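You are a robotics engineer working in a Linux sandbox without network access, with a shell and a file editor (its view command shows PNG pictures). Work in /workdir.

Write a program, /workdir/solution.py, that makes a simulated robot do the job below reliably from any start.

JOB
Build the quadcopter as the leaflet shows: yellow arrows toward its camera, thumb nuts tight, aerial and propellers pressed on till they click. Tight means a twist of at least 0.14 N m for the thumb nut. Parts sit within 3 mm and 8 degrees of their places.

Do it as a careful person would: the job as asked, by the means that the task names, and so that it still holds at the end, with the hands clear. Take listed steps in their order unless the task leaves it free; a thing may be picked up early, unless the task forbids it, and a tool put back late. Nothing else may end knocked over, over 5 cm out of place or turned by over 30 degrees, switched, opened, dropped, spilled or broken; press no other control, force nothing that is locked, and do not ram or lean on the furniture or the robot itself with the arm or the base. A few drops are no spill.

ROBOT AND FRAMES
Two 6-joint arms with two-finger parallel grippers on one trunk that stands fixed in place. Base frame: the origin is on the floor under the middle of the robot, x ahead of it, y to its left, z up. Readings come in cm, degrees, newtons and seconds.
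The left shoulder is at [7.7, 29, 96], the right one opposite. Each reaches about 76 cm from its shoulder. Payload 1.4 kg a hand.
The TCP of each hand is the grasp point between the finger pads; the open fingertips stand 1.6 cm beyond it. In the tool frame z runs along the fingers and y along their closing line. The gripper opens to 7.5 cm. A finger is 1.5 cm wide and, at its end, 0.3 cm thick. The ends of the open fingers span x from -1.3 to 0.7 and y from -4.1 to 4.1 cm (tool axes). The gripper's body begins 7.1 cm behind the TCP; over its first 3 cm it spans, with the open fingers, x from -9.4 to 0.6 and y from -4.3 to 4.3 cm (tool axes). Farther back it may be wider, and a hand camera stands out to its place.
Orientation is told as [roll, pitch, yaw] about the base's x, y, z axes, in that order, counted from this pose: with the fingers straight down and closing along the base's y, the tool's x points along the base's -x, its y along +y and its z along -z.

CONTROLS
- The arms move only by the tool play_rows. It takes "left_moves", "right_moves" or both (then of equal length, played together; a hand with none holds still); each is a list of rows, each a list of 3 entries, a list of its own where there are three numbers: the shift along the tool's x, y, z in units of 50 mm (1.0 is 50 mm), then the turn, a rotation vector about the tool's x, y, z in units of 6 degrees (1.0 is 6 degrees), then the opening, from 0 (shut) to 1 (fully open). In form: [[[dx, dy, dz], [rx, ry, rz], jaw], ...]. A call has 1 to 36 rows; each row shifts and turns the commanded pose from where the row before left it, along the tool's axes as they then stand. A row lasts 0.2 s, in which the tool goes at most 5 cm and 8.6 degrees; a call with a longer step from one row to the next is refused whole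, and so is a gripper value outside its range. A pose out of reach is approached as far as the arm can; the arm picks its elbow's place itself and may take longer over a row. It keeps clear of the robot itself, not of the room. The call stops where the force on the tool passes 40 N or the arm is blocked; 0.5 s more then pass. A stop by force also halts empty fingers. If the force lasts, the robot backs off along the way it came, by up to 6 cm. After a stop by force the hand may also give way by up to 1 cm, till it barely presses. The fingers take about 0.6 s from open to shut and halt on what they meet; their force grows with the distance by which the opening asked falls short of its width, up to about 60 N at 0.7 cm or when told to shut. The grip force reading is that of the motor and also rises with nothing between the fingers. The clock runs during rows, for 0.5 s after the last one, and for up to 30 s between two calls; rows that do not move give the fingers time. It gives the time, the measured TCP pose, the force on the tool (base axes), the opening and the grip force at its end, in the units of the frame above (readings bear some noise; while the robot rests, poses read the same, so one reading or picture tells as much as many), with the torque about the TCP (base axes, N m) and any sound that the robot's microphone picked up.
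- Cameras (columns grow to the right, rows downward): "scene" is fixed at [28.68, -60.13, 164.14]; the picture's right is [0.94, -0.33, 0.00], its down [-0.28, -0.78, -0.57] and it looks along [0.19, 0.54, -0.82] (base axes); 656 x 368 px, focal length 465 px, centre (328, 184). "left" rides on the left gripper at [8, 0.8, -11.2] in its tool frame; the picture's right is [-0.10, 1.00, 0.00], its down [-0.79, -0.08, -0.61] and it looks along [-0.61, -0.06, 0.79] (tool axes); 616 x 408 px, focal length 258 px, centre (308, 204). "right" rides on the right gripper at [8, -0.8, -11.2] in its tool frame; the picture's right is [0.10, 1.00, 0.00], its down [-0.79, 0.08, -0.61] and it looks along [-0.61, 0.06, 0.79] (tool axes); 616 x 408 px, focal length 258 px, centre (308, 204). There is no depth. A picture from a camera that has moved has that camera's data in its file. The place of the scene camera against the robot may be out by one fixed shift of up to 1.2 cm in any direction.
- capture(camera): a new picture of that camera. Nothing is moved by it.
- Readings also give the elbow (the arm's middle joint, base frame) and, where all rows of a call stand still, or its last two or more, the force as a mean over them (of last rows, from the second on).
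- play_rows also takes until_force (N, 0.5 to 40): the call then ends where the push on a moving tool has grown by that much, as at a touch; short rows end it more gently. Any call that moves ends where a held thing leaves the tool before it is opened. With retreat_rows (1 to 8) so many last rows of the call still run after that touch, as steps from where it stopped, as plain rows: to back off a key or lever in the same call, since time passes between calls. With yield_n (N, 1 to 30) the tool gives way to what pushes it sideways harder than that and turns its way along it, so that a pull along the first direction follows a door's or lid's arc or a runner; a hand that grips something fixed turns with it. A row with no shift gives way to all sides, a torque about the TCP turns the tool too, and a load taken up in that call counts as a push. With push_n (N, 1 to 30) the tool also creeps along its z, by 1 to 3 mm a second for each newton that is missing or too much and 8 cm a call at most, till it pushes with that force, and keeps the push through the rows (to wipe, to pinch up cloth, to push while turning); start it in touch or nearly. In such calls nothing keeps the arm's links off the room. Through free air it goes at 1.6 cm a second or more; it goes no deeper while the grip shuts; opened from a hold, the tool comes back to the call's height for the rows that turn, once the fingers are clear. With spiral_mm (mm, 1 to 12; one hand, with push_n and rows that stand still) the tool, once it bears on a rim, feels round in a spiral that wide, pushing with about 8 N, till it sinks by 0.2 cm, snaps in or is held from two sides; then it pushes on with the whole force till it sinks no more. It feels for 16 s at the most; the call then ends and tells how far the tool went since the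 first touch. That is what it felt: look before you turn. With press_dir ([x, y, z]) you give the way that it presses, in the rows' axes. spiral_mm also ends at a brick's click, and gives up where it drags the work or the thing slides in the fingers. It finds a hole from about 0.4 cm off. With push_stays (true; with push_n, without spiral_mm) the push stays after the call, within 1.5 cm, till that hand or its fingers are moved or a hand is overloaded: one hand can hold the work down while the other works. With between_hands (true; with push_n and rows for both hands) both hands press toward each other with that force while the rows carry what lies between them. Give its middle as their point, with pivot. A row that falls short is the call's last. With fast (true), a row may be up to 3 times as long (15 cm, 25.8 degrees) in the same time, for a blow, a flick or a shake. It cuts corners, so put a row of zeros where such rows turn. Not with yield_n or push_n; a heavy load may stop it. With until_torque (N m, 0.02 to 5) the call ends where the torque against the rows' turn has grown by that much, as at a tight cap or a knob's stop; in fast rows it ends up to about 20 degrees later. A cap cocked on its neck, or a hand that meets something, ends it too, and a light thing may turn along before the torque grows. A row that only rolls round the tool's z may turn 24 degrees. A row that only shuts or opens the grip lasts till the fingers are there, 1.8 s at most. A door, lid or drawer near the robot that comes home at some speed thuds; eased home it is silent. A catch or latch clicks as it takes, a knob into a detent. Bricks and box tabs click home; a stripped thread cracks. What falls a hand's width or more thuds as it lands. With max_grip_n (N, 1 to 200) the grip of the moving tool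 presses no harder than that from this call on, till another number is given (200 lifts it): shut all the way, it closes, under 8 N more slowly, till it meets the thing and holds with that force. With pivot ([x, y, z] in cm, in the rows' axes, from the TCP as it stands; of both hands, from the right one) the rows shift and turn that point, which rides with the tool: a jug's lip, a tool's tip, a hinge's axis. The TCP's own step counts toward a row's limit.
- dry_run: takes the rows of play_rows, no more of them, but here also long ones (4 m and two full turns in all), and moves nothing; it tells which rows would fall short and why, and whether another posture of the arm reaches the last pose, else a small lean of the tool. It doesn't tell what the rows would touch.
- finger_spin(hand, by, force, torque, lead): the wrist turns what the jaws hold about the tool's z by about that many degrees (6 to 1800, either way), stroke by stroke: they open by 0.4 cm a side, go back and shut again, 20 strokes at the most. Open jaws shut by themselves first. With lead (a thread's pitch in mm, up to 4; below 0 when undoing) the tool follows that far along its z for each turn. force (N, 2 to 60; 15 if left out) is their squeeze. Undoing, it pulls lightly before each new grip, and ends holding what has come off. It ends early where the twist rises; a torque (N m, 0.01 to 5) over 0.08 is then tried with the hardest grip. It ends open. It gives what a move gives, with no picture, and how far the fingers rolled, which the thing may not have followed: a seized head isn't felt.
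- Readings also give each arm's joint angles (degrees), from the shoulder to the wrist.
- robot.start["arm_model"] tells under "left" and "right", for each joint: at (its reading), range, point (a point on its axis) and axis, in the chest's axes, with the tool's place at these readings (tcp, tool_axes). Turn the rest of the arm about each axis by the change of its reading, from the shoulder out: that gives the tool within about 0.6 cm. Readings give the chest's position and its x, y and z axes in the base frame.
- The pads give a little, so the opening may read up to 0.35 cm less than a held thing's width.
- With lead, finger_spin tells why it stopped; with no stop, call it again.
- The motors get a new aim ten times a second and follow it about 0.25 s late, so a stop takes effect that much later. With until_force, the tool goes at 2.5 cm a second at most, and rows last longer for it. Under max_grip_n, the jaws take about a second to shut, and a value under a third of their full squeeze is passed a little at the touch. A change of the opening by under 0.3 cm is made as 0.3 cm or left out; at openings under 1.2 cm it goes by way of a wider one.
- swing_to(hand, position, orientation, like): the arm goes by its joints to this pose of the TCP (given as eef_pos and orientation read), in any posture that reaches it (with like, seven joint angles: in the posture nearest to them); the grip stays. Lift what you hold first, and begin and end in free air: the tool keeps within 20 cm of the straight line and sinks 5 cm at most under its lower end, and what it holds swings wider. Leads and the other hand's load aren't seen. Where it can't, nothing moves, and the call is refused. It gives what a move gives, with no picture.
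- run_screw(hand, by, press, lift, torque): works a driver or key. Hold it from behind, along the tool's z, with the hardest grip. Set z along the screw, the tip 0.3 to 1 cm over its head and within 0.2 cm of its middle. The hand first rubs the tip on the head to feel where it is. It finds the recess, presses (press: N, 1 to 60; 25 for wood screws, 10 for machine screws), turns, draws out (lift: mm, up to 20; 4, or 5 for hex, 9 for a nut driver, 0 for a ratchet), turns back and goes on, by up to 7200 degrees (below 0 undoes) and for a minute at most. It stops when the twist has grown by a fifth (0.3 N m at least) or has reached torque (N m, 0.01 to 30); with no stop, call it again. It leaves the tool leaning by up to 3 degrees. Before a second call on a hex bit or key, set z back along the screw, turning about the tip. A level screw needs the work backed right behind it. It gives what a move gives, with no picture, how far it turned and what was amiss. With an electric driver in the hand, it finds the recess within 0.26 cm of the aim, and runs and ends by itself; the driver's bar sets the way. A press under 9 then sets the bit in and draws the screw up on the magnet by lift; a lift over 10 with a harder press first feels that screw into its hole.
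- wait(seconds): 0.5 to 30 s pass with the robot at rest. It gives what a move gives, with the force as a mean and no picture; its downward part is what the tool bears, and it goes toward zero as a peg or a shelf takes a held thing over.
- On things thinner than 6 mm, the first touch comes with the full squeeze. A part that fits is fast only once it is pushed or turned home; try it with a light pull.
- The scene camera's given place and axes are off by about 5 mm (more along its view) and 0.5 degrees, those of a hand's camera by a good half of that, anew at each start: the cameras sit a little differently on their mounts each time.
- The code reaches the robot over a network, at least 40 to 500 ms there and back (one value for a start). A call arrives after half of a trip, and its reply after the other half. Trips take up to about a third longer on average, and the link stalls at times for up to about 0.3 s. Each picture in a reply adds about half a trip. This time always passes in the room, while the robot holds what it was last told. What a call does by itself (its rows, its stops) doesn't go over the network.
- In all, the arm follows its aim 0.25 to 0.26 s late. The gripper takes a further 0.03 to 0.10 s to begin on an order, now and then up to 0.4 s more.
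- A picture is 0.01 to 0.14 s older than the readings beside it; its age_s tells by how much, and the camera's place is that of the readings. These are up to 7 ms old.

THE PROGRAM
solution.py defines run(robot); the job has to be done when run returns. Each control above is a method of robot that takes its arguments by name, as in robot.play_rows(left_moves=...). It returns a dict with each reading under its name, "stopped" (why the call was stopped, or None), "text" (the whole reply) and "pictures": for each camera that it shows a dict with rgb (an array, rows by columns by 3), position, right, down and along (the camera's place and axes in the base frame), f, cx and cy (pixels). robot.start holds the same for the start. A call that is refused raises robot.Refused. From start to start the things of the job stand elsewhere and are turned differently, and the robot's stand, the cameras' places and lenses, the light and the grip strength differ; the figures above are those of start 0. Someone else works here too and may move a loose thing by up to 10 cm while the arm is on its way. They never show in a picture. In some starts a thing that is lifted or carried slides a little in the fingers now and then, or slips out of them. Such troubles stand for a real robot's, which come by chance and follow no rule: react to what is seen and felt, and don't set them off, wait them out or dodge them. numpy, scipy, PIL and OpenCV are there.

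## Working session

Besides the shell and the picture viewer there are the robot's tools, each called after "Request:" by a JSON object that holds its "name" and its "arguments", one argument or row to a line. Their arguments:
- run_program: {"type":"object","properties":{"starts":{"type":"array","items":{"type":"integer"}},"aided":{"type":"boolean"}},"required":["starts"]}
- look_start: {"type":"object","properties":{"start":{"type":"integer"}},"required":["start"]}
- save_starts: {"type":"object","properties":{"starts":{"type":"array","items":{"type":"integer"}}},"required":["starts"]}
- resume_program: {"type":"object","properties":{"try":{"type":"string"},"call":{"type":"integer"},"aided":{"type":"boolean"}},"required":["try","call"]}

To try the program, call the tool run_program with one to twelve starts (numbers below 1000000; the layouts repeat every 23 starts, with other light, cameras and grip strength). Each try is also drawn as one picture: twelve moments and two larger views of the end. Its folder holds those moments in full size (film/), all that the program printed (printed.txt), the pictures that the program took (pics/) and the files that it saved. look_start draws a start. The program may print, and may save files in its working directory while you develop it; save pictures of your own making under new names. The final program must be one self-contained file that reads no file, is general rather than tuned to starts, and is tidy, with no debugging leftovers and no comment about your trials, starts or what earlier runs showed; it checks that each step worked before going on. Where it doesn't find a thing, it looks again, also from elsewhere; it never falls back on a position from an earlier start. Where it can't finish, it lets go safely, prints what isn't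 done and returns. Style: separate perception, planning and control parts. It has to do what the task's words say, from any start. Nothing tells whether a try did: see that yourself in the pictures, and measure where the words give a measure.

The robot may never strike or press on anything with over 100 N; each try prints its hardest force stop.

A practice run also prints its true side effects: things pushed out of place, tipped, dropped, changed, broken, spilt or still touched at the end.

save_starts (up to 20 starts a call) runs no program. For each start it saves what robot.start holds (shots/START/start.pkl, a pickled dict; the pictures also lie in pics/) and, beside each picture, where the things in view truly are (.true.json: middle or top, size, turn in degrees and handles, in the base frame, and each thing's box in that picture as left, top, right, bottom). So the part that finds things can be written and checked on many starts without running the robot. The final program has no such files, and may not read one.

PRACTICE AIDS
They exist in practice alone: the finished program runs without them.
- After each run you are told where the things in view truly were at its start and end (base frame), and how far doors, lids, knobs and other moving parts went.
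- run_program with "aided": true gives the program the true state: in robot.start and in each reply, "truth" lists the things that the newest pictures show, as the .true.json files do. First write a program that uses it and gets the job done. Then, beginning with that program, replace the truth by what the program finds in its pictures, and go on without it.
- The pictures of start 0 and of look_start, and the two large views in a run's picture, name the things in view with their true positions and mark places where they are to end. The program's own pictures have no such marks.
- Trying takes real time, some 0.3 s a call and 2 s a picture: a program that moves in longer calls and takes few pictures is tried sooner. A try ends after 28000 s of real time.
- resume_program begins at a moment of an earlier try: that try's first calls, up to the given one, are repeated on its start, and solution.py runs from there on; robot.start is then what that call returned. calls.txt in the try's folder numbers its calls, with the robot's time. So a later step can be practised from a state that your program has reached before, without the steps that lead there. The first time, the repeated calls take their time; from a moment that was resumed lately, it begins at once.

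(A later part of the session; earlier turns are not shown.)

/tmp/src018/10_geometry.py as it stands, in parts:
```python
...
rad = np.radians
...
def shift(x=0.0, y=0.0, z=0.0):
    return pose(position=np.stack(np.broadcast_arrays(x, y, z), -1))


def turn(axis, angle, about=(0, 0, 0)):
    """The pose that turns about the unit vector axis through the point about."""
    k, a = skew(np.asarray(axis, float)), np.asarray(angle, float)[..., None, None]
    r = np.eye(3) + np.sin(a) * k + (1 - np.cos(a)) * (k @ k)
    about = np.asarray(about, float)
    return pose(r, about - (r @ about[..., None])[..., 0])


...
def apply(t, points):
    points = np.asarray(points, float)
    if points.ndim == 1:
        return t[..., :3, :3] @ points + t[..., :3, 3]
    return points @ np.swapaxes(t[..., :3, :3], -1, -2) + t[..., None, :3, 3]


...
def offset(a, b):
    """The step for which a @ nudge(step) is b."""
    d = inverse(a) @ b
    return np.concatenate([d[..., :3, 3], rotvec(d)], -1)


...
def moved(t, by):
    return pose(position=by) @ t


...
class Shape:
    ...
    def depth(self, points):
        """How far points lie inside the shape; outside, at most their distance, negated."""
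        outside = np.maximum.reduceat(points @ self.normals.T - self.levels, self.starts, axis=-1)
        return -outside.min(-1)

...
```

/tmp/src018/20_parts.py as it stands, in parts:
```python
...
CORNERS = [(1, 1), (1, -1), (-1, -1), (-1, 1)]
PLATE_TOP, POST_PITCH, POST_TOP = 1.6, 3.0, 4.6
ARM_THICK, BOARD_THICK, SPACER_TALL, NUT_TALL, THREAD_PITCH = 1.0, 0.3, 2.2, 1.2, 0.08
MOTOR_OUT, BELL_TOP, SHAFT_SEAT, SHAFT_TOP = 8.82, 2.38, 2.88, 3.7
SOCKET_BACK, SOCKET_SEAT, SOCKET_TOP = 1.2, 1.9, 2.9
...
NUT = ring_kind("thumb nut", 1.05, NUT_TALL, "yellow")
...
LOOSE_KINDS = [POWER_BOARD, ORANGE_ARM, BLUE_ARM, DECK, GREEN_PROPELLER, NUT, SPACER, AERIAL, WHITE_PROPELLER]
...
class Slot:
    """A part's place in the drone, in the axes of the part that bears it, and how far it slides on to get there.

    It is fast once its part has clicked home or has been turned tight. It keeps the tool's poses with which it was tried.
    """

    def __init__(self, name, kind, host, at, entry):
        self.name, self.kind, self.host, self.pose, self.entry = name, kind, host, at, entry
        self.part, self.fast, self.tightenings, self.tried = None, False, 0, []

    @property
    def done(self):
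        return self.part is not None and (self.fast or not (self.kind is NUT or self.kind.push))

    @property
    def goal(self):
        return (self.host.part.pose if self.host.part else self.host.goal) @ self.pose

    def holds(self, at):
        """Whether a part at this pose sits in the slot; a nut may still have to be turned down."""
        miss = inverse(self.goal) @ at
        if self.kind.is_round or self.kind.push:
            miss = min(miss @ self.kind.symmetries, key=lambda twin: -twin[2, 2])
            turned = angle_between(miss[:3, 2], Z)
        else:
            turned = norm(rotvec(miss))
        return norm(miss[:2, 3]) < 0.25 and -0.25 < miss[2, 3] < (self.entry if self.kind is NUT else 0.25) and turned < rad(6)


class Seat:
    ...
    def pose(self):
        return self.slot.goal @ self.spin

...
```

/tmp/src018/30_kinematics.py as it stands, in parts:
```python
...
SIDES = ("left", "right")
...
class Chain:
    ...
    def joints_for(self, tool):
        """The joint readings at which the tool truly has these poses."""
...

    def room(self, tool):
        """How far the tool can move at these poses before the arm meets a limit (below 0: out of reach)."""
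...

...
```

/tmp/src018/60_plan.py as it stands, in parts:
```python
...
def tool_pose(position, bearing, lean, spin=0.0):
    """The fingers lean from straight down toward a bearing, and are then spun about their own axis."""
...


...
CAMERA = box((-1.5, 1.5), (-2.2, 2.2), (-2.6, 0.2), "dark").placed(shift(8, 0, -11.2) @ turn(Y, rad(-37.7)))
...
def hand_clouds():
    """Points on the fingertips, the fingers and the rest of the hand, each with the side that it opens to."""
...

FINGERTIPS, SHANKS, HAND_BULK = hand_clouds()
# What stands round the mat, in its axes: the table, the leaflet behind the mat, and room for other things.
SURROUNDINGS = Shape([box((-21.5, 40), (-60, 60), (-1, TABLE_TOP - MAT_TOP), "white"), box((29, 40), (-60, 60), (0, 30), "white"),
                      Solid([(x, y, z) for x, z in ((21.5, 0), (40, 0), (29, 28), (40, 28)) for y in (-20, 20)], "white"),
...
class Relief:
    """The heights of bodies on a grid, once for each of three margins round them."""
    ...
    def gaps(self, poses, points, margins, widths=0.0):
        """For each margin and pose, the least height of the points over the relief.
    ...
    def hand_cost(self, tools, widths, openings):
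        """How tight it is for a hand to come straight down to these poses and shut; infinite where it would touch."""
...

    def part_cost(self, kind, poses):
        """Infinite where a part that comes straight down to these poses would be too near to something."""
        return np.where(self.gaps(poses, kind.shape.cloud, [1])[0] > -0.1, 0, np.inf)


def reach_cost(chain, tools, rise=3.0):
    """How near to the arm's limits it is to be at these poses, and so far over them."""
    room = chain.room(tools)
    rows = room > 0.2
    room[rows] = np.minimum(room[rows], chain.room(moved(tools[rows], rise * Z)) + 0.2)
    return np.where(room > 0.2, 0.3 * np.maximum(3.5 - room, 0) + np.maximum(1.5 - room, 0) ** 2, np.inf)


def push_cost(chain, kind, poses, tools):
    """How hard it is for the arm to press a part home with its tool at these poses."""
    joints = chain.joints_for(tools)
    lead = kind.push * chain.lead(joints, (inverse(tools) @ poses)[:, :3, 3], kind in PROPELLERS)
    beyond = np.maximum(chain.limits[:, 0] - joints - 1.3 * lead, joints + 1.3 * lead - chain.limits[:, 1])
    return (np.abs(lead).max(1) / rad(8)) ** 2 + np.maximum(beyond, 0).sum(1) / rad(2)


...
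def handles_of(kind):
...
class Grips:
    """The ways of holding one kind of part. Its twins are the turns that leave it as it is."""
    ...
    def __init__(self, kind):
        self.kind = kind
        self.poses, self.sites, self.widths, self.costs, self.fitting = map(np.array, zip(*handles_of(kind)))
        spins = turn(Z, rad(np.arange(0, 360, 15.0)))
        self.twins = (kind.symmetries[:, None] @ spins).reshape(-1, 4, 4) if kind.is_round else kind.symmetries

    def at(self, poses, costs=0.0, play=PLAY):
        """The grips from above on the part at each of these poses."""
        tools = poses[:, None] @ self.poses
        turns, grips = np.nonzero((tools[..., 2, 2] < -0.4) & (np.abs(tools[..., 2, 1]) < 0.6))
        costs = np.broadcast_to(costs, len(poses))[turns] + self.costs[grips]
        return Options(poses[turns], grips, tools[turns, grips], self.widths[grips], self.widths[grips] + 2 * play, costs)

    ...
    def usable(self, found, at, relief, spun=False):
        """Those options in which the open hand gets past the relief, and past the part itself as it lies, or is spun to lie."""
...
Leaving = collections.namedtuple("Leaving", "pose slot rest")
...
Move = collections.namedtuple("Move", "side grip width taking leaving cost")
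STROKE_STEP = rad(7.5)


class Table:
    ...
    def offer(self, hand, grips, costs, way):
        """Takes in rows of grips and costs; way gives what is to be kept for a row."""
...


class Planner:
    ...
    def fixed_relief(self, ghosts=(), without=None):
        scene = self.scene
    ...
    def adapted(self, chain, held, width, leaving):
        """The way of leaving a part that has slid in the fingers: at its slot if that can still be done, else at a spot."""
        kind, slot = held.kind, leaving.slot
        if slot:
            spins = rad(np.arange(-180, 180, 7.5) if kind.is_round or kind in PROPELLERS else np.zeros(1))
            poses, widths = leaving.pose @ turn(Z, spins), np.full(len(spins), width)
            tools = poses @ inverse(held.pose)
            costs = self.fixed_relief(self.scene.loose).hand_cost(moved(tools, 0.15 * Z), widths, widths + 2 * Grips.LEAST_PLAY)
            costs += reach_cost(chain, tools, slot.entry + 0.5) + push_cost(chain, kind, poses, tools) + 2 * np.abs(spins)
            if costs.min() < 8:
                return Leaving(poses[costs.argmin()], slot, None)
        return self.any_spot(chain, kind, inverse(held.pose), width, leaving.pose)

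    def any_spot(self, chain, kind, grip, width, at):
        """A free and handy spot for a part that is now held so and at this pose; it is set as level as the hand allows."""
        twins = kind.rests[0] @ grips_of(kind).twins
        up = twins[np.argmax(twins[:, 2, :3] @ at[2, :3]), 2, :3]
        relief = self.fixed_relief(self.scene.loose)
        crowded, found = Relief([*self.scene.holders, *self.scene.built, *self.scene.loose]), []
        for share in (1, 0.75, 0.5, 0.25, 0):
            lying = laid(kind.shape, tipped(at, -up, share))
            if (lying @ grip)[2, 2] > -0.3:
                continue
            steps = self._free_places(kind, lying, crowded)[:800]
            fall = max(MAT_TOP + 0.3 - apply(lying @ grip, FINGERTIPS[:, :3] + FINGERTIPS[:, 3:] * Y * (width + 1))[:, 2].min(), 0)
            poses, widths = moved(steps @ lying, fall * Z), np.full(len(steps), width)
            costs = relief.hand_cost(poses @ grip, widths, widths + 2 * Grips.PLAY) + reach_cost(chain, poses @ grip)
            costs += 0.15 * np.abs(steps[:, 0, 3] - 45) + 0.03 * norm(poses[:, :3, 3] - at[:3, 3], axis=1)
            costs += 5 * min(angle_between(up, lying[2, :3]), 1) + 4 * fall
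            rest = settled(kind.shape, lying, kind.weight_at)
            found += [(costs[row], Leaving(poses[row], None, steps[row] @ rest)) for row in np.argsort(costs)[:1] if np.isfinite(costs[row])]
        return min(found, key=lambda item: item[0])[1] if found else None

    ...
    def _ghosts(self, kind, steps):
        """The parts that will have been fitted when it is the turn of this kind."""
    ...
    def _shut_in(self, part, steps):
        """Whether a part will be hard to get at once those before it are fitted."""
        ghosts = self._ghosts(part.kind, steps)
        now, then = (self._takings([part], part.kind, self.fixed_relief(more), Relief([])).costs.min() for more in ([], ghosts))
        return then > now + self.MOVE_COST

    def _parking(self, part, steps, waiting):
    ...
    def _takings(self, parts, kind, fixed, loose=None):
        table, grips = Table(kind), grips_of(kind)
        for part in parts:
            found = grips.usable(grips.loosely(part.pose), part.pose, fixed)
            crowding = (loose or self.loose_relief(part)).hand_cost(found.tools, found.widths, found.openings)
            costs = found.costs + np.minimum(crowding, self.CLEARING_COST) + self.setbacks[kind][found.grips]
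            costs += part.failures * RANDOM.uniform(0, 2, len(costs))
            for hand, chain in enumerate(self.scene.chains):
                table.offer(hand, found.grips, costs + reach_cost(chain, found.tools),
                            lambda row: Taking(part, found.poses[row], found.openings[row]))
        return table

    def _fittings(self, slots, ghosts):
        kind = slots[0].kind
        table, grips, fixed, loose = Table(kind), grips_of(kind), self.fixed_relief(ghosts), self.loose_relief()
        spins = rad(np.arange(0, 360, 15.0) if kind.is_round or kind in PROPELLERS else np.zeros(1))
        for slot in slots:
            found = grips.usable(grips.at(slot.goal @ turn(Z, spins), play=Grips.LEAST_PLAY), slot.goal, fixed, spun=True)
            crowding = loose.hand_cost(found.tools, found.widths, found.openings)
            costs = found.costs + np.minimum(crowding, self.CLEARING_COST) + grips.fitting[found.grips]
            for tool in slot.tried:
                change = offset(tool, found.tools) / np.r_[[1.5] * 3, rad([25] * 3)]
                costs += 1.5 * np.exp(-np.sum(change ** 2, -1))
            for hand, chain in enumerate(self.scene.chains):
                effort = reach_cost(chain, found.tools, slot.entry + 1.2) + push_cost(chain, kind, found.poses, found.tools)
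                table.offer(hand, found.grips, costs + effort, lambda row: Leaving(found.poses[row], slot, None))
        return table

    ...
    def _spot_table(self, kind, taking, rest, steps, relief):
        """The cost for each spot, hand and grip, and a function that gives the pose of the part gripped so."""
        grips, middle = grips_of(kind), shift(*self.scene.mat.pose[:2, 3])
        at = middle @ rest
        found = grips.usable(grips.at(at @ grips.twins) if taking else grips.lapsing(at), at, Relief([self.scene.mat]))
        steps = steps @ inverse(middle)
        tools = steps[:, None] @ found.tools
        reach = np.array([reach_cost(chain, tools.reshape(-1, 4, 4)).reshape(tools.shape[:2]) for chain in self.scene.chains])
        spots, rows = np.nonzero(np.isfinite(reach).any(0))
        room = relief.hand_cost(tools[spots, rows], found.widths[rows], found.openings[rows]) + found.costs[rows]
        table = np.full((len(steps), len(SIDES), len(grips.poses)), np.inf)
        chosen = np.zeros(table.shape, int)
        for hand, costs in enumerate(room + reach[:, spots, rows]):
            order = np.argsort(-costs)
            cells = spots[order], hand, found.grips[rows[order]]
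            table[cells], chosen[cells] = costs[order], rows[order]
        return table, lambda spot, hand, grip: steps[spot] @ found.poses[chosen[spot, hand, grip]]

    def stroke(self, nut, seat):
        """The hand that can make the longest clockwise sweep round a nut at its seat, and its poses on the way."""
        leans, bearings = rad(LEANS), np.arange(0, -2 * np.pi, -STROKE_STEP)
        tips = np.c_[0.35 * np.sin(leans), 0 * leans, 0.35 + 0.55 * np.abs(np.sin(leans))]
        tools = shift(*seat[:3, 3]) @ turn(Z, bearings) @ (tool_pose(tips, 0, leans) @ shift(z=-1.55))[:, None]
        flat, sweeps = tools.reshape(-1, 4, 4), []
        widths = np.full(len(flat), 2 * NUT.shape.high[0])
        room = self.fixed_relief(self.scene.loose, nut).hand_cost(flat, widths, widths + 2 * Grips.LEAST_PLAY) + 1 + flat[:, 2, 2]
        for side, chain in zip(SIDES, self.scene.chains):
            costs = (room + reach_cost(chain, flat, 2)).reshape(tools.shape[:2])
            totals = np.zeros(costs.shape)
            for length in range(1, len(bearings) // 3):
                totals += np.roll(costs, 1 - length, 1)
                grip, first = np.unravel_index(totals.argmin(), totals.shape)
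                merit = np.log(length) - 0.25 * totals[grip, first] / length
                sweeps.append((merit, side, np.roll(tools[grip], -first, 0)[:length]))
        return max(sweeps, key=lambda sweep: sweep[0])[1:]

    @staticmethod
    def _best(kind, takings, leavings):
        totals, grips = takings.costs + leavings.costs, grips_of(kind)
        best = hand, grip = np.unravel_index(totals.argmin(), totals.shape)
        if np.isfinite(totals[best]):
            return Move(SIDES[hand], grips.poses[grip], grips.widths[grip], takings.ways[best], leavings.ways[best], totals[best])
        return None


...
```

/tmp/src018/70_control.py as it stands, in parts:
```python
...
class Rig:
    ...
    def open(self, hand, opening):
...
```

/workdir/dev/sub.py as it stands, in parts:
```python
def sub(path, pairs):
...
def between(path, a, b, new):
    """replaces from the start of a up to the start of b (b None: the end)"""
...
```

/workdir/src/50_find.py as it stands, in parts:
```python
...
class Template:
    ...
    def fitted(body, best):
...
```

```bash
cd /workdir; cat > /tmp/e2.py <<'E'
exec(open('/workdir/dev/sub.py').read())
sub('src/60_plan.py',[
('''FINGERTIPS, SHANKS, HAND_BULK = hand_clouds()
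''','''FINGERTIPS, SHANKS, HAND_BULK = hand_clouds()
LINE_OF_SIGHT = np.linspace(CAMERA.corners.mean(0), Z, 14)[:-3]
'''),
('''    def part_cost(self, kind, poses):''','''    def sight_cost(self, tools):
        """How badly a hand's camera sees what the fingers are to take at these poses: hidden, or from too low."""
        hidden = np.clip(-self.gaps(moved(tools, 1.3 * Z), LINE_OF_SIGHT, [2])[0], 0, 1)
        return 3 * hidden + 8 * np.maximum(-tools[:, 2, 0] - 0.64, 0) ** 1.5

    def part_cost(self, kind, poses):'''),
('''def push_cost(chain, kind, poses, tools):
    """How hard it is for the arm to press a part home with its tool at these poses."""
    joints = chain.joints_for(tools)
''','''def strain_cost(chain, tools):
    """How ill the arm's posture suits work in touch at these poses: nearly straight, or with the wrist near a limit."""
    sideways = np.abs(chain.joints_for(tools)[:, 4] - np.pi / 2)
    return np.maximum(3.5 - chain.room(tools), 0) ** 2 / 3 + (np.maximum(sideways - rad(40), 0) / rad(15)) ** 2


def twist_cost(chain, tools, axes, angle):
    """How hard it is for the arm to turn its tool clockwise by this angle, from these poses and about uprights through these points."""
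    ends = turn(Z, -angle, axes) @ tools
    swing = np.abs(chain.joints_for(ends) - chain.joints_for(tools))[:, 1:4].max(1) / angle
    return reach_cost(chain, ends, 1) + strain_cost(chain, ends) + strain_cost(chain, tools) + 2 * swing ** 2


def push_cost(chain, kind, poses, tools):
    """How hard it is for the arm to press a part home, or to screw it on, with its tool at these poses."""
    if kind is NUT:
        return twist_cost(chain, tools, poses[:, :3, 3], FIRST_TWIST)
    joints = chain.joints_for(tools)
'''),
('''def reach_cost(chain, tools, rise=3.0):''','''# A nut is turned so far to start it on its thread, and so far by one stroke; the shut fingertips bear on it with this edge.
FIRST_TWIST, STROKE, FINGER_EDGE = rad(24), rad(30), np.array([0.6, 0, 1.55])


def reach_cost(chain, tools, rise=3.0):'''),
('''STROKE_STEP = rad(7.5)
''',''),
('''map(np.array, zip(*handles_of(kind)))
''','''map(np.array, zip(*filter(self._shuts, handles_of(kind))))
'''),
('''    def at(self, poses, costs=0.0, play=PLAY):''','''    def _shuts(self, grip):
        """Whether the fingers reach a grip's site before they meet the part elsewhere."""
        return self.kind.shape.depth(apply(grip.pose, finger_points(grip.width + 0.1))).max() < 0.1

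    def at(self, poses, costs=0.0, play=PLAY):'''),
('''# What stands round the mat''','''

def finger_points(width):
    points = np.vstack([FINGERTIPS, SHANKS])
    return points[:, :3] + points[:, 3:] * Y * width


# What stands round the mat'''),
('''apply(lying @ grip, FINGERTIPS[:, :3] + FINGERTIPS[:, 3:] * Y * (width + 1))''','''apply(lying @ grip, finger_points(width + 1))'''),
('''        """Whether a part will be hard to get at once those before it are fitted."""
        ghosts = self._ghosts(part.kind, steps)
        now, then = (self._takings([part], part.kind, self.fixed_relief(more), Relief([])).costs.min() for more in ([], ghosts))
        return then > now + self.MOVE_COST
''','''        """Whether a part will lie under those that are fitted before it, or be hard to get at past them."""
        ghosts = self._ghosts(part.kind, steps)
        now, then = (self._takings([part], part.kind, self.fixed_relief(more), Relief([])).costs.min() for more in ([], ghosts))
        return then > now + 1.5 or Relief(ghosts).gaps(part.pose[None], part.shape.cloud, [2])[0, 0] < 0
'''),
('''np.minimum(crowding, self.CLEARING_COST) + self.setbacks[kind][found.grips]
            costs += part.failures''','''np.minimum(crowding, self.CLEARING_COST) + self.setbacks[kind][found.grips]
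            costs += fixed.sight_cost(found.tools) + part.failures'''),
('''            found = grips.usable(grips.at(slot.goal @ turn(Z, spins), play=Grips.LEAST_PLAY), slot.goal, fixed, spun=True)
''','''            goal = moved(slot.goal, slot.left_at * Z)
            found = grips.usable(grips.at(goal @ turn(Z, spins), play=Grips.LEAST_PLAY), goal, fixed, spun=True)
'''),
('''            for tool in slot.tried:
                change = offset(tool, found.tools) / np.r_[[1.5] * 3, rad([25] * 3)]
                costs += 1.5 * np.exp(-np.sum(change ** 2, -1))
            for hand, chain in enumerate(self.scene.chains):
                effort = reach_cost(chain, found.tools, slot.entry + 1.2) + push_cost(chain, kind, found.poses, found.tools)
                table.offer(hand, found.grips, costs + effort, lambda row: Leaving(found.poses[row], slot, None))
''','''            costs += repeat_cost(slot.tried, found.tools)
            if kind is NUT:
                costs += fixed.hand_cost(turn(Z, -FIRST_TWIST, goal[:3, 3]) @ found.tools, found.widths, found.openings)
            for hand, chain in enumerate(self.scene.chains):
                effort = reach_cost(chain, found.tools, slot.entry + 1.2) + push_cost(chain, kind, found.poses, found.tools)
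                table.offer(hand, found.grips, costs + effort, lambda row: Leaving(moved(found.poses[row], -slot.left_at * Z), slot, None))
'''),
('''            costs = self.fixed_relief(self.scene.loose).hand_cost(moved(tools, 0.15 * Z), widths''','''            costs = self.fixed_relief(self.scene.loose).hand_cost(moved(tools, (slot.left_at + 0.15) * Z), widths'''),
('''            if costs.min() < 8:''','''            if costs.min() < (14 if kind is NUT else 8):'''),
('''def twist_cost(''','''def repeat_cost(tried, tools):
    """How like these poses are to those that have been tried."""
    return sum(1.5 * np.exp(-np.sum((offset(tool, tools) / np.r_[[1.5] * 3, rad([25] * 3)]) ** 2, -1)) for tool in tried)


def twist_cost('''),
('''found.openings[rows]) + found.costs[rows]
''','''found.openings[rows]) + found.costs[rows]
        room += relief.sight_cost(tools[spots, rows]) if taking else 0
'''),
])
between('src/60_plan.py','    def stroke(self','    @staticmethod\n    def _best','''    def stirring(self, slot):
        """The hand and the pose with which the shut fingertips best bear on the middle of a seated nut's top."""
        tools = tool_pose(apply(slot.goal, NUT_TALL * Z), rad(np.arange(0, 360, 10)), rad(np.arange(15, 56, 5))[:, None])
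        tools = tools.reshape(-1, 4, 4) @ shift(*-FINGER_EDGE)
        relief, shut = self.fixed_relief(self.scene.loose, slot.part), np.zeros(len(tools))
        costs = sum(relief.hand_cost(moved(tools, [0.6 * a, 0.6 * b, 0]), shut, shut) for a, b in CORNERS) / 4 + 2 * tools[:, 2, 2]
        return self._handiest(slot, tools, [costs + strain_cost(chain, tools) + 2 / np.maximum(chain.room(tools), 0.2) for chain in self.scene.chains])

    def stroke(self, slot):
        """The hand that can best give a seated nut a clockwise stroke, and its poses on the way."""
        leans, axis = rad(np.arange(-20, 61, 5)), slot.goal[:3, 3]
        tips = np.c_[0.35 * np.sin(leans), 0 * leans, 0.35 + 0.55 * np.abs(np.sin(leans))]
        tools = shift(*axis) @ turn(Z, rad(np.arange(0, 360, 7.5))) @ (tool_pose(tips, 0, leans) @ shift(z=-1.55))[:, None]
        tools, sweep = tools.reshape(-1, 4, 4), turn(Z, -np.linspace(0, STROKE, 5), axis)
        relief, widths = self.fixed_relief(self.scene.loose, slot.part), np.full(len(tools), 2 * NUT.shape.high[0])
        costs = np.mean([relief.hand_cost(step @ tools, widths, widths + 2 * Grips.LEAST_PLAY) for step in sweep], 0) + 2 * tools[:, 2, 2]
        side, tool = self._handiest(slot, tools, [costs + twist_cost(chain, tools, axis, STROKE) for chain in self.scene.chains])
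        return side, sweep @ tool

    def _handiest(self, slot, tools, costs):
        """The cheapest hand and pose for work on a slot; the pose is noted as tried."""
        costs = np.array(costs) + [reach_cost(chain, tools) + repeat_cost(slot.tried, tools) * slot.tightenings for chain in self.scene.chains]
        hand, row = np.unravel_index(costs.argmin(), costs.shape)
        slot.tried.append(tools[row])
        return SIDES[hand], tools[row]

''')
sub('src/20_parts.py',[
('''    @property
    def done(self):''','''    @property
    def left_at(self):
        """How high over its seat the part is let go."""
        return THREAD_RUN if self.kind is NUT else 0

    @property
    def done(self):'''),
('''ARM_THICK, BOARD_THICK, SPACER_TALL, NUT_TALL, THREAD_PITCH = 1.0, 0.3, 2.2, 1.2, 0.08
''','''ARM_THICK, BOARD_THICK, SPACER_TALL, NUT_TALL = 1.0, 0.3, 2.2, 1.2
THREAD_PITCH, THREAD_RUN = 0.08, 0.45
'''),
])
E
python3 /tmp/e2.py; cat > /tmp/t1.py <<'E'
exec(open('/workdir/dev/env.py').read());exec(open('/workdir/dev/data.py').read())
for k in LOOSE_KINDS:
    import collections
    H=handles_of(k);g=Grips.__new__(Grips);g.kind=k
    c=collections.Counter((tuple(np.round(h.site,2).tolist()),h.width,bool(g._shuts(h))) for h in H)
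    print(k.name,[(s,w,n,c[s,w,True]) for (s,w,ok),n in c.items() if not ok])
E
python3 /tmp/t1.py; cat dev/point.py dev/x_on.py dev/x_all.py
```

```text
power board [((0.0, 0.0, 1.1), 3.22, 8, 82), ((-1.1, 0.0, 1.1), 3.22, 4, 41), ((0.0, 0.0, 1.1), 3.36, 8, 82), ((-0.0, -1.1, 1.1), 3.36, 4, 41), ((1.1, -0.0, 1.1), 3.22, 4, 41), ((0.0, 1.1, 1.1), 3.36, 4, 41)]
orange motor arm [((2.4, 0.0, 0.45), 1.56, 9, 81), ((3.6, 0.0, 0.45), 1.56, 10, 80), ((6.0, 0.0, 0.45), 1.56, 28, 62), ((-1.0, 0.0, 0.6), 1.62, 2, 58), ((8.82, 0.0, 1.9), 2.72, 58, 58), ((8.82, 0.0, -0.9), 1.55, 36, 36)]
blue motor arm [((2.4, 0.0, 0.45), 1.56, 9, 81), ((3.6, 0.0, 0.45), 1.56, 10, 80), ((6.0, 0.0, 0.45), 1.56, 28, 62), ((-1.0, 0.0, 0.6), 1.62, 2, 58), ((8.82, 0.0, 1.9), 2.72, 58, 58), ((8.82, 0.0, -0.9), 1.55, 36, 36)]
controller deck []
green propeller [((2.6, 0.0, 0.54), 0.2, 17, 103), ((-2.6, 0.0, 0.54), 0.2, 17, 103)]
thumb nut []
spacer []
aerial [((0.0, 0.0, 1.45), 1.24, 33, 81), ((0.0, 0.0, 3.2), 0.6, 29, 28), ((0.0, 1.2, 6.03), 1.49, 16, 104)]
white propeller [((2.6, 0.0, 0.54), 0.2, 17, 103), ((-2.6, 0.0, 0.54), 0.2, 17, 103)]
# point.py run_start call -> prints the POINT line for a resumed experiment
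import sys,pickle,base64
r,s=sys.argv[1].split('_');P=pickle.load(open(f'/workdir/runs/{r}_start{s}/points.pkl','rb'))
if len(sys.argv)<3: print(list(P));sys.exit()
print('POINT = %r'%base64.b64encode(pickle.dumps(P[int(sys.argv[2])])).decode())
def run(robot):
    resumed(robot, whole)
def run(robot):
    traced(robot, whole)
```

```bash
cd /workdir && wc -l src/*.py dev/*.py && cat src/70_control.py
```

```text
   224 src/10_geometry.py
   269 src/20_parts.py
   177 src/30_kinematics.py
   195 src/40_views.py
   206 src/45_fit.py
   294 src/50_find.py
   129 src/55_scene.py
   668 src/60_plan.py
   203 src/70_control.py
   488 src/80_job.py
     1 dev/all.py
   118 dev/data.py
    28 dev/dry.py
     6 dev/env.py
    10 dev/j.py
     1 dev/keys.py
    27 dev/kin.py
    53 dev/mock.py
    17 dev/mont.py
     5 dev/point.py
    22 dev/rec.py
    18 dev/servo.py
    73 dev/sfm.py
   162 dev/shapes.py
    22 dev/show.py
    10 dev/sub.py
    21 dev/sum.py
   124 dev/trace.py
     9 dev/v.py
    62 dev/x1.py
     2 dev/x_all.py
     8 dev/x_arms.py
    28 dev/x_nut.py
     2 dev/x_on.py
    32 dev/x_prop.py
    17 dev/x_survey.py
    43 dev/xlib.py
  3774 total


# ==================================================================================== control: arms

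class Dropped(Exception):
    """The part that a hand held has left its fingers."""


def twist_between(a, b):
    """The shift and the rotation vector from pose a to pose b, in the base frame."""
    return np.r_[b[:3, 3] - a[:3, 3], rotvec(b[:3, :3] @ a[:3, :3].T)]


def twisted(at, twist):
    return pose(Rotation.from_rotvec(twist[3:]).as_matrix() @ at[:3, :3], at[:3, 3] + twist[:3])


class Hand:
    """One arm: its newest readings, what it was last told, and the part that it holds.

    Each joint stays behind its command by its friction, in the sense of its last turn, and by its sag.
    """
    FRICTION = rad([0.06, 0.42, 0.1, 0.1, 0.12, 0.09])

    def __init__(self, start, side):
        self.side, self.chain, self.opening, self.stance = side, Chain(start, side), FULL_OPENING, None
        self.take(start)
        self.command, self.sag = self.stance.read, np.zeros(6)
        self.held = self.grip = self.held_width = None

    @property
    def tool(self):
        return self.stance.tool

    @property
    def part_pose(self):
        return self.tool @ self.held.pose

    def take(self, reply):
        side, fix = self.side, self.stance.fix if self.stance else np.eye(4)
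        self.stance = Stance(self.chain, read_pose(reply, side), read_joints(reply, side), reply[side + "_width"], fix)
        self.twist = reply[side + "_moment"][2]
        self.readings = [reply[side + name] for name in ("_eef_pos", "_orientation", "_joint angles")]

    def hold_belief(self, spread):
        """That the held part lies flat and midway between the pads, and may have slid so far along them."""
        slid = self.held.pose @ self.grip
        mean = nudge(offset(np.eye(4), slid) * [1, 0, 1, 0, 1, 0]) @ inverse(self.grip)
        return self.held.belief((spread, 0.05, spread), (1.2, 15 * spread, 1.2), mean)

    def commands_for(self, route):
        """The poses to tell the arm so that its tool truly follows the route."""
        return self.chain.command_for(self.chain.reachable(route @ inverse(self.stance.fix)))

    def led(self, route, forces=0.0, aslant=False):
        """The commands for a route that make up for sag and friction, and press the held part down with these forces."""
        commands = self.commands_for(route)
        joints, sense, senses = self.chain.solve(commands)[0], np.zeros(6), []
        for step in np.diff(joints, axis=0, prepend=[self.chain.solve(self.stance.read)[0]]):
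            sense = np.clip(sense + step / (0.2 * self.FRICTION), -1, 1)
            senses.append(sense)
        ahead = joints + self.sag + np.array(senses) * self.FRICTION
        if self.held:
            ahead += np.reshape(forces, (-1, 1)) * self.chain.lead(joints, self.held.pose[:3, 3], aslant)
        return self._turned(commands, joints, self.chain.within_limits(ahead, rad(0.4), rad(7)))

    def _turned(self, poses, joints, other_joints):
        return self.chain.forward(other_joints)[0] @ inverse(self.chain.forward(joints)[0]) @ poses

    def strays(self):
        """Whether the tool rests farther from its command than sag and friction account for."""
        miss = offset(self.command, self.stance.read)
        return norm(miss[:3]) > 2 or norm(miss[3:]) > rad(3)

    def learn(self, before, commands):
        """Takes in how far the joints have come to rest from where a free move should have left them."""
        expected = self.chain.solve(before)[0]
        for joints in self.chain.solve(np.array(commands))[0] - self.sag:
            expected = np.clip(expected, joints - self.FRICTION, joints + self.FRICTION)
        self.sag += 0.75 * np.clip(expected - self.chain.solve(self.stance.read)[0], -rad(1.5), rad(1.5))


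class Rig:
    """Sends rows to both hands, takes pictures and keeps the readings."""
    ROWS = 36

    def __init__(self, robot):
        self.robot, self.heard = robot, ""
        self.hands = [Hand(robot.start, side) for side in SIDES]

    def hand(self, side):
        return self.hands[SIDES.index(side)]

    def other(self, hand):
        return self.hands[hand is self.hands[0]]

    def play(self, moves, free=False, **options):
        """Plays lists of (commanded pose, opening) for one hand or both; tells why it was stopped, if it was."""
        before = {hand: hand.stance.read for hand in moves}
        rows = {hand.side: self._rows(hand, steps) for hand, steps in moves.items()}
        count = max(map(len, rows.values()))
        for own in rows.values():
            own += [[[0, 0, 0], [0, 0, 0], own[-1][2]]] * (count - len(own))
        size = math.ceil(count / math.ceil(count / self.ROWS))
        told = ""
        for first in range(0, count, size):
            reply = self.robot.play_rows(**{side + "_moves": own[first:first + size] for side, own in rows.items()}, **options)
            self._take(reply, moves)
            if reply["stopped"]:
                for hand in [] if "until_torque" in options else moves:
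                    self.regain(hand)
                return reply["stopped"]
            told += reply["text"]
        for hand, steps in moves.items():
            if f"{hand.side} hand out of reach" in told:
                self.regain(hand)
            elif free and not hand.strays():
                hand.learn(before[hand], [command for command, _ in steps])
        return None

    def regain(self, hand):
        """Ends any doubt about a hand's command by sending the arm to where it is."""
        position, orientation, joints = hand.readings
        hand.command = hand.stance.read
        with contextlib.suppress(self.robot.Refused):
            self._take(self.robot.swing_to(hand=hand.side, position=position, orientation=orientation, like=joints), [hand])

    def _take(self, reply, moving):
        self.heard += str(reply.get("heard", ""))
        for hand in self.hands:
            hand.take(reply)
            if hand in moving and reply["stopped"]:
                hand.command = hand.stance.read
        for hand in self.hands:
            if hand.held and hand.stance.width < (0.15 if "left the tool" in str(reply["stopped"]) else 0.4 * hand.held_width - 0.1):
                raise Dropped(hand)

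    @staticmethod
    def _rows(hand, steps):
        rows = []
        for target, opening in steps:
            way = offset(hand.command, target)
            for command in blend(hand.command, target, max(1, math.ceil(max(norm(way[:3]) / 4.9, norm(way[3:]) / rad(8.5))))):
                step = offset(hand.command, command)
                rows.append([(step[:3] / 5).tolist(), (step[3:] / rad(6)).tolist(), float(min(opening / FULL_OPENING, 1))])
                hand.command, hand.opening = command, opening
        return rows

    def follow(self, routes):
        """Moves hands along routes through free air, each to end with its opening; tells whether all went well."""
        moves = {}
        for hand, (route, opening) in routes.items():
            hand.stance.fix = np.eye(4)
            commands = hand.commands_for(route)
            moves[hand] = [(command, hand.opening if k < 2 else opening) for k, command in enumerate([*commands, commands[-1]])]
        if self.play(moves, free=True):
            return False
        astray = [hand for hand in moves if hand.strays()]
        for hand in astray:
            self.regain(hand)
        return not astray

    def trace(self, hand, route, opening=None, free=False, **options):
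        """Leads a hand along a short route, a pose a row; given an opening, the fingers go there first."""
        first = [] if opening is None else [(hand.command, opening)]
        opening = hand.opening if opening is None else opening
        return self.play({hand: first + [(command, opening) for command in hand.led(np.array(route))]}, free, **options)

    def glide(self, hand, target, speed=0.8, free=True):
        """Moves a hand straight to a near target, by up to so many cm a row and easing out."""
        way = twist_between(hand.tool, target)
        count = math.ceil(max(norm(way[:3]), 12 * norm(way[3:])) / speed + 1.2)
        shares = 1 - (1 - np.arange(1, count + 1) / count) ** 1.6
        return self.trace(hand, [twisted(hand.tool, share * way) for share in shares], free=free)

    def settle(self, hand, target, level=0.06, height=0.12, tries=4):
        """Glides to a target till the readings put the TCP that near to it; tells whether they do."""
        for attempt in range(tries + 1):
            miss = twist_between(hand.tool, target)
            if norm(miss[:2]) < level and abs(miss[2]) < height and norm(miss[3:]) < rad(0.6):
                return True
            if attempt == tries or self.glide(hand, target):
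                return False

    def press(self, hand, poses, forces, aslant=False):
        """Takes the held part through these poses while it presses down with these forces."""
        return self.play({hand: [(command, 0) for command in hand.led(np.array(poses) @ inverse(hand.held.pose), forces, aslant)]})

    def regrip(self, hand, tools, opening):
        """Opens a hand that is at one of these poses, takes it back through them to the first, and shuts it."""
        nearest = np.argmin(angle_between(tools[:, :3, 1], hand.tool[:3, 1]))
        self.trace(hand, tools[nearest::-1], opening, free=True)
        self.shut(hand, rows=1)

    def shut(self, hand, gently=False, rows=4):
        self.play({hand: [(hand.command, 0)] * rows}, max_grip_n=20 if gently else 200)

    def open(self, hand, opening):
        self.play({hand: [(hand.command, opening)]})

    def look(self, *hands):
        stances = {hand.side: hand.stance for hand in self.hands}
        return [View(self.robot.capture(camera=hand.side)["pictures"][hand.side], hand.side, stances) for hand in hands]
```

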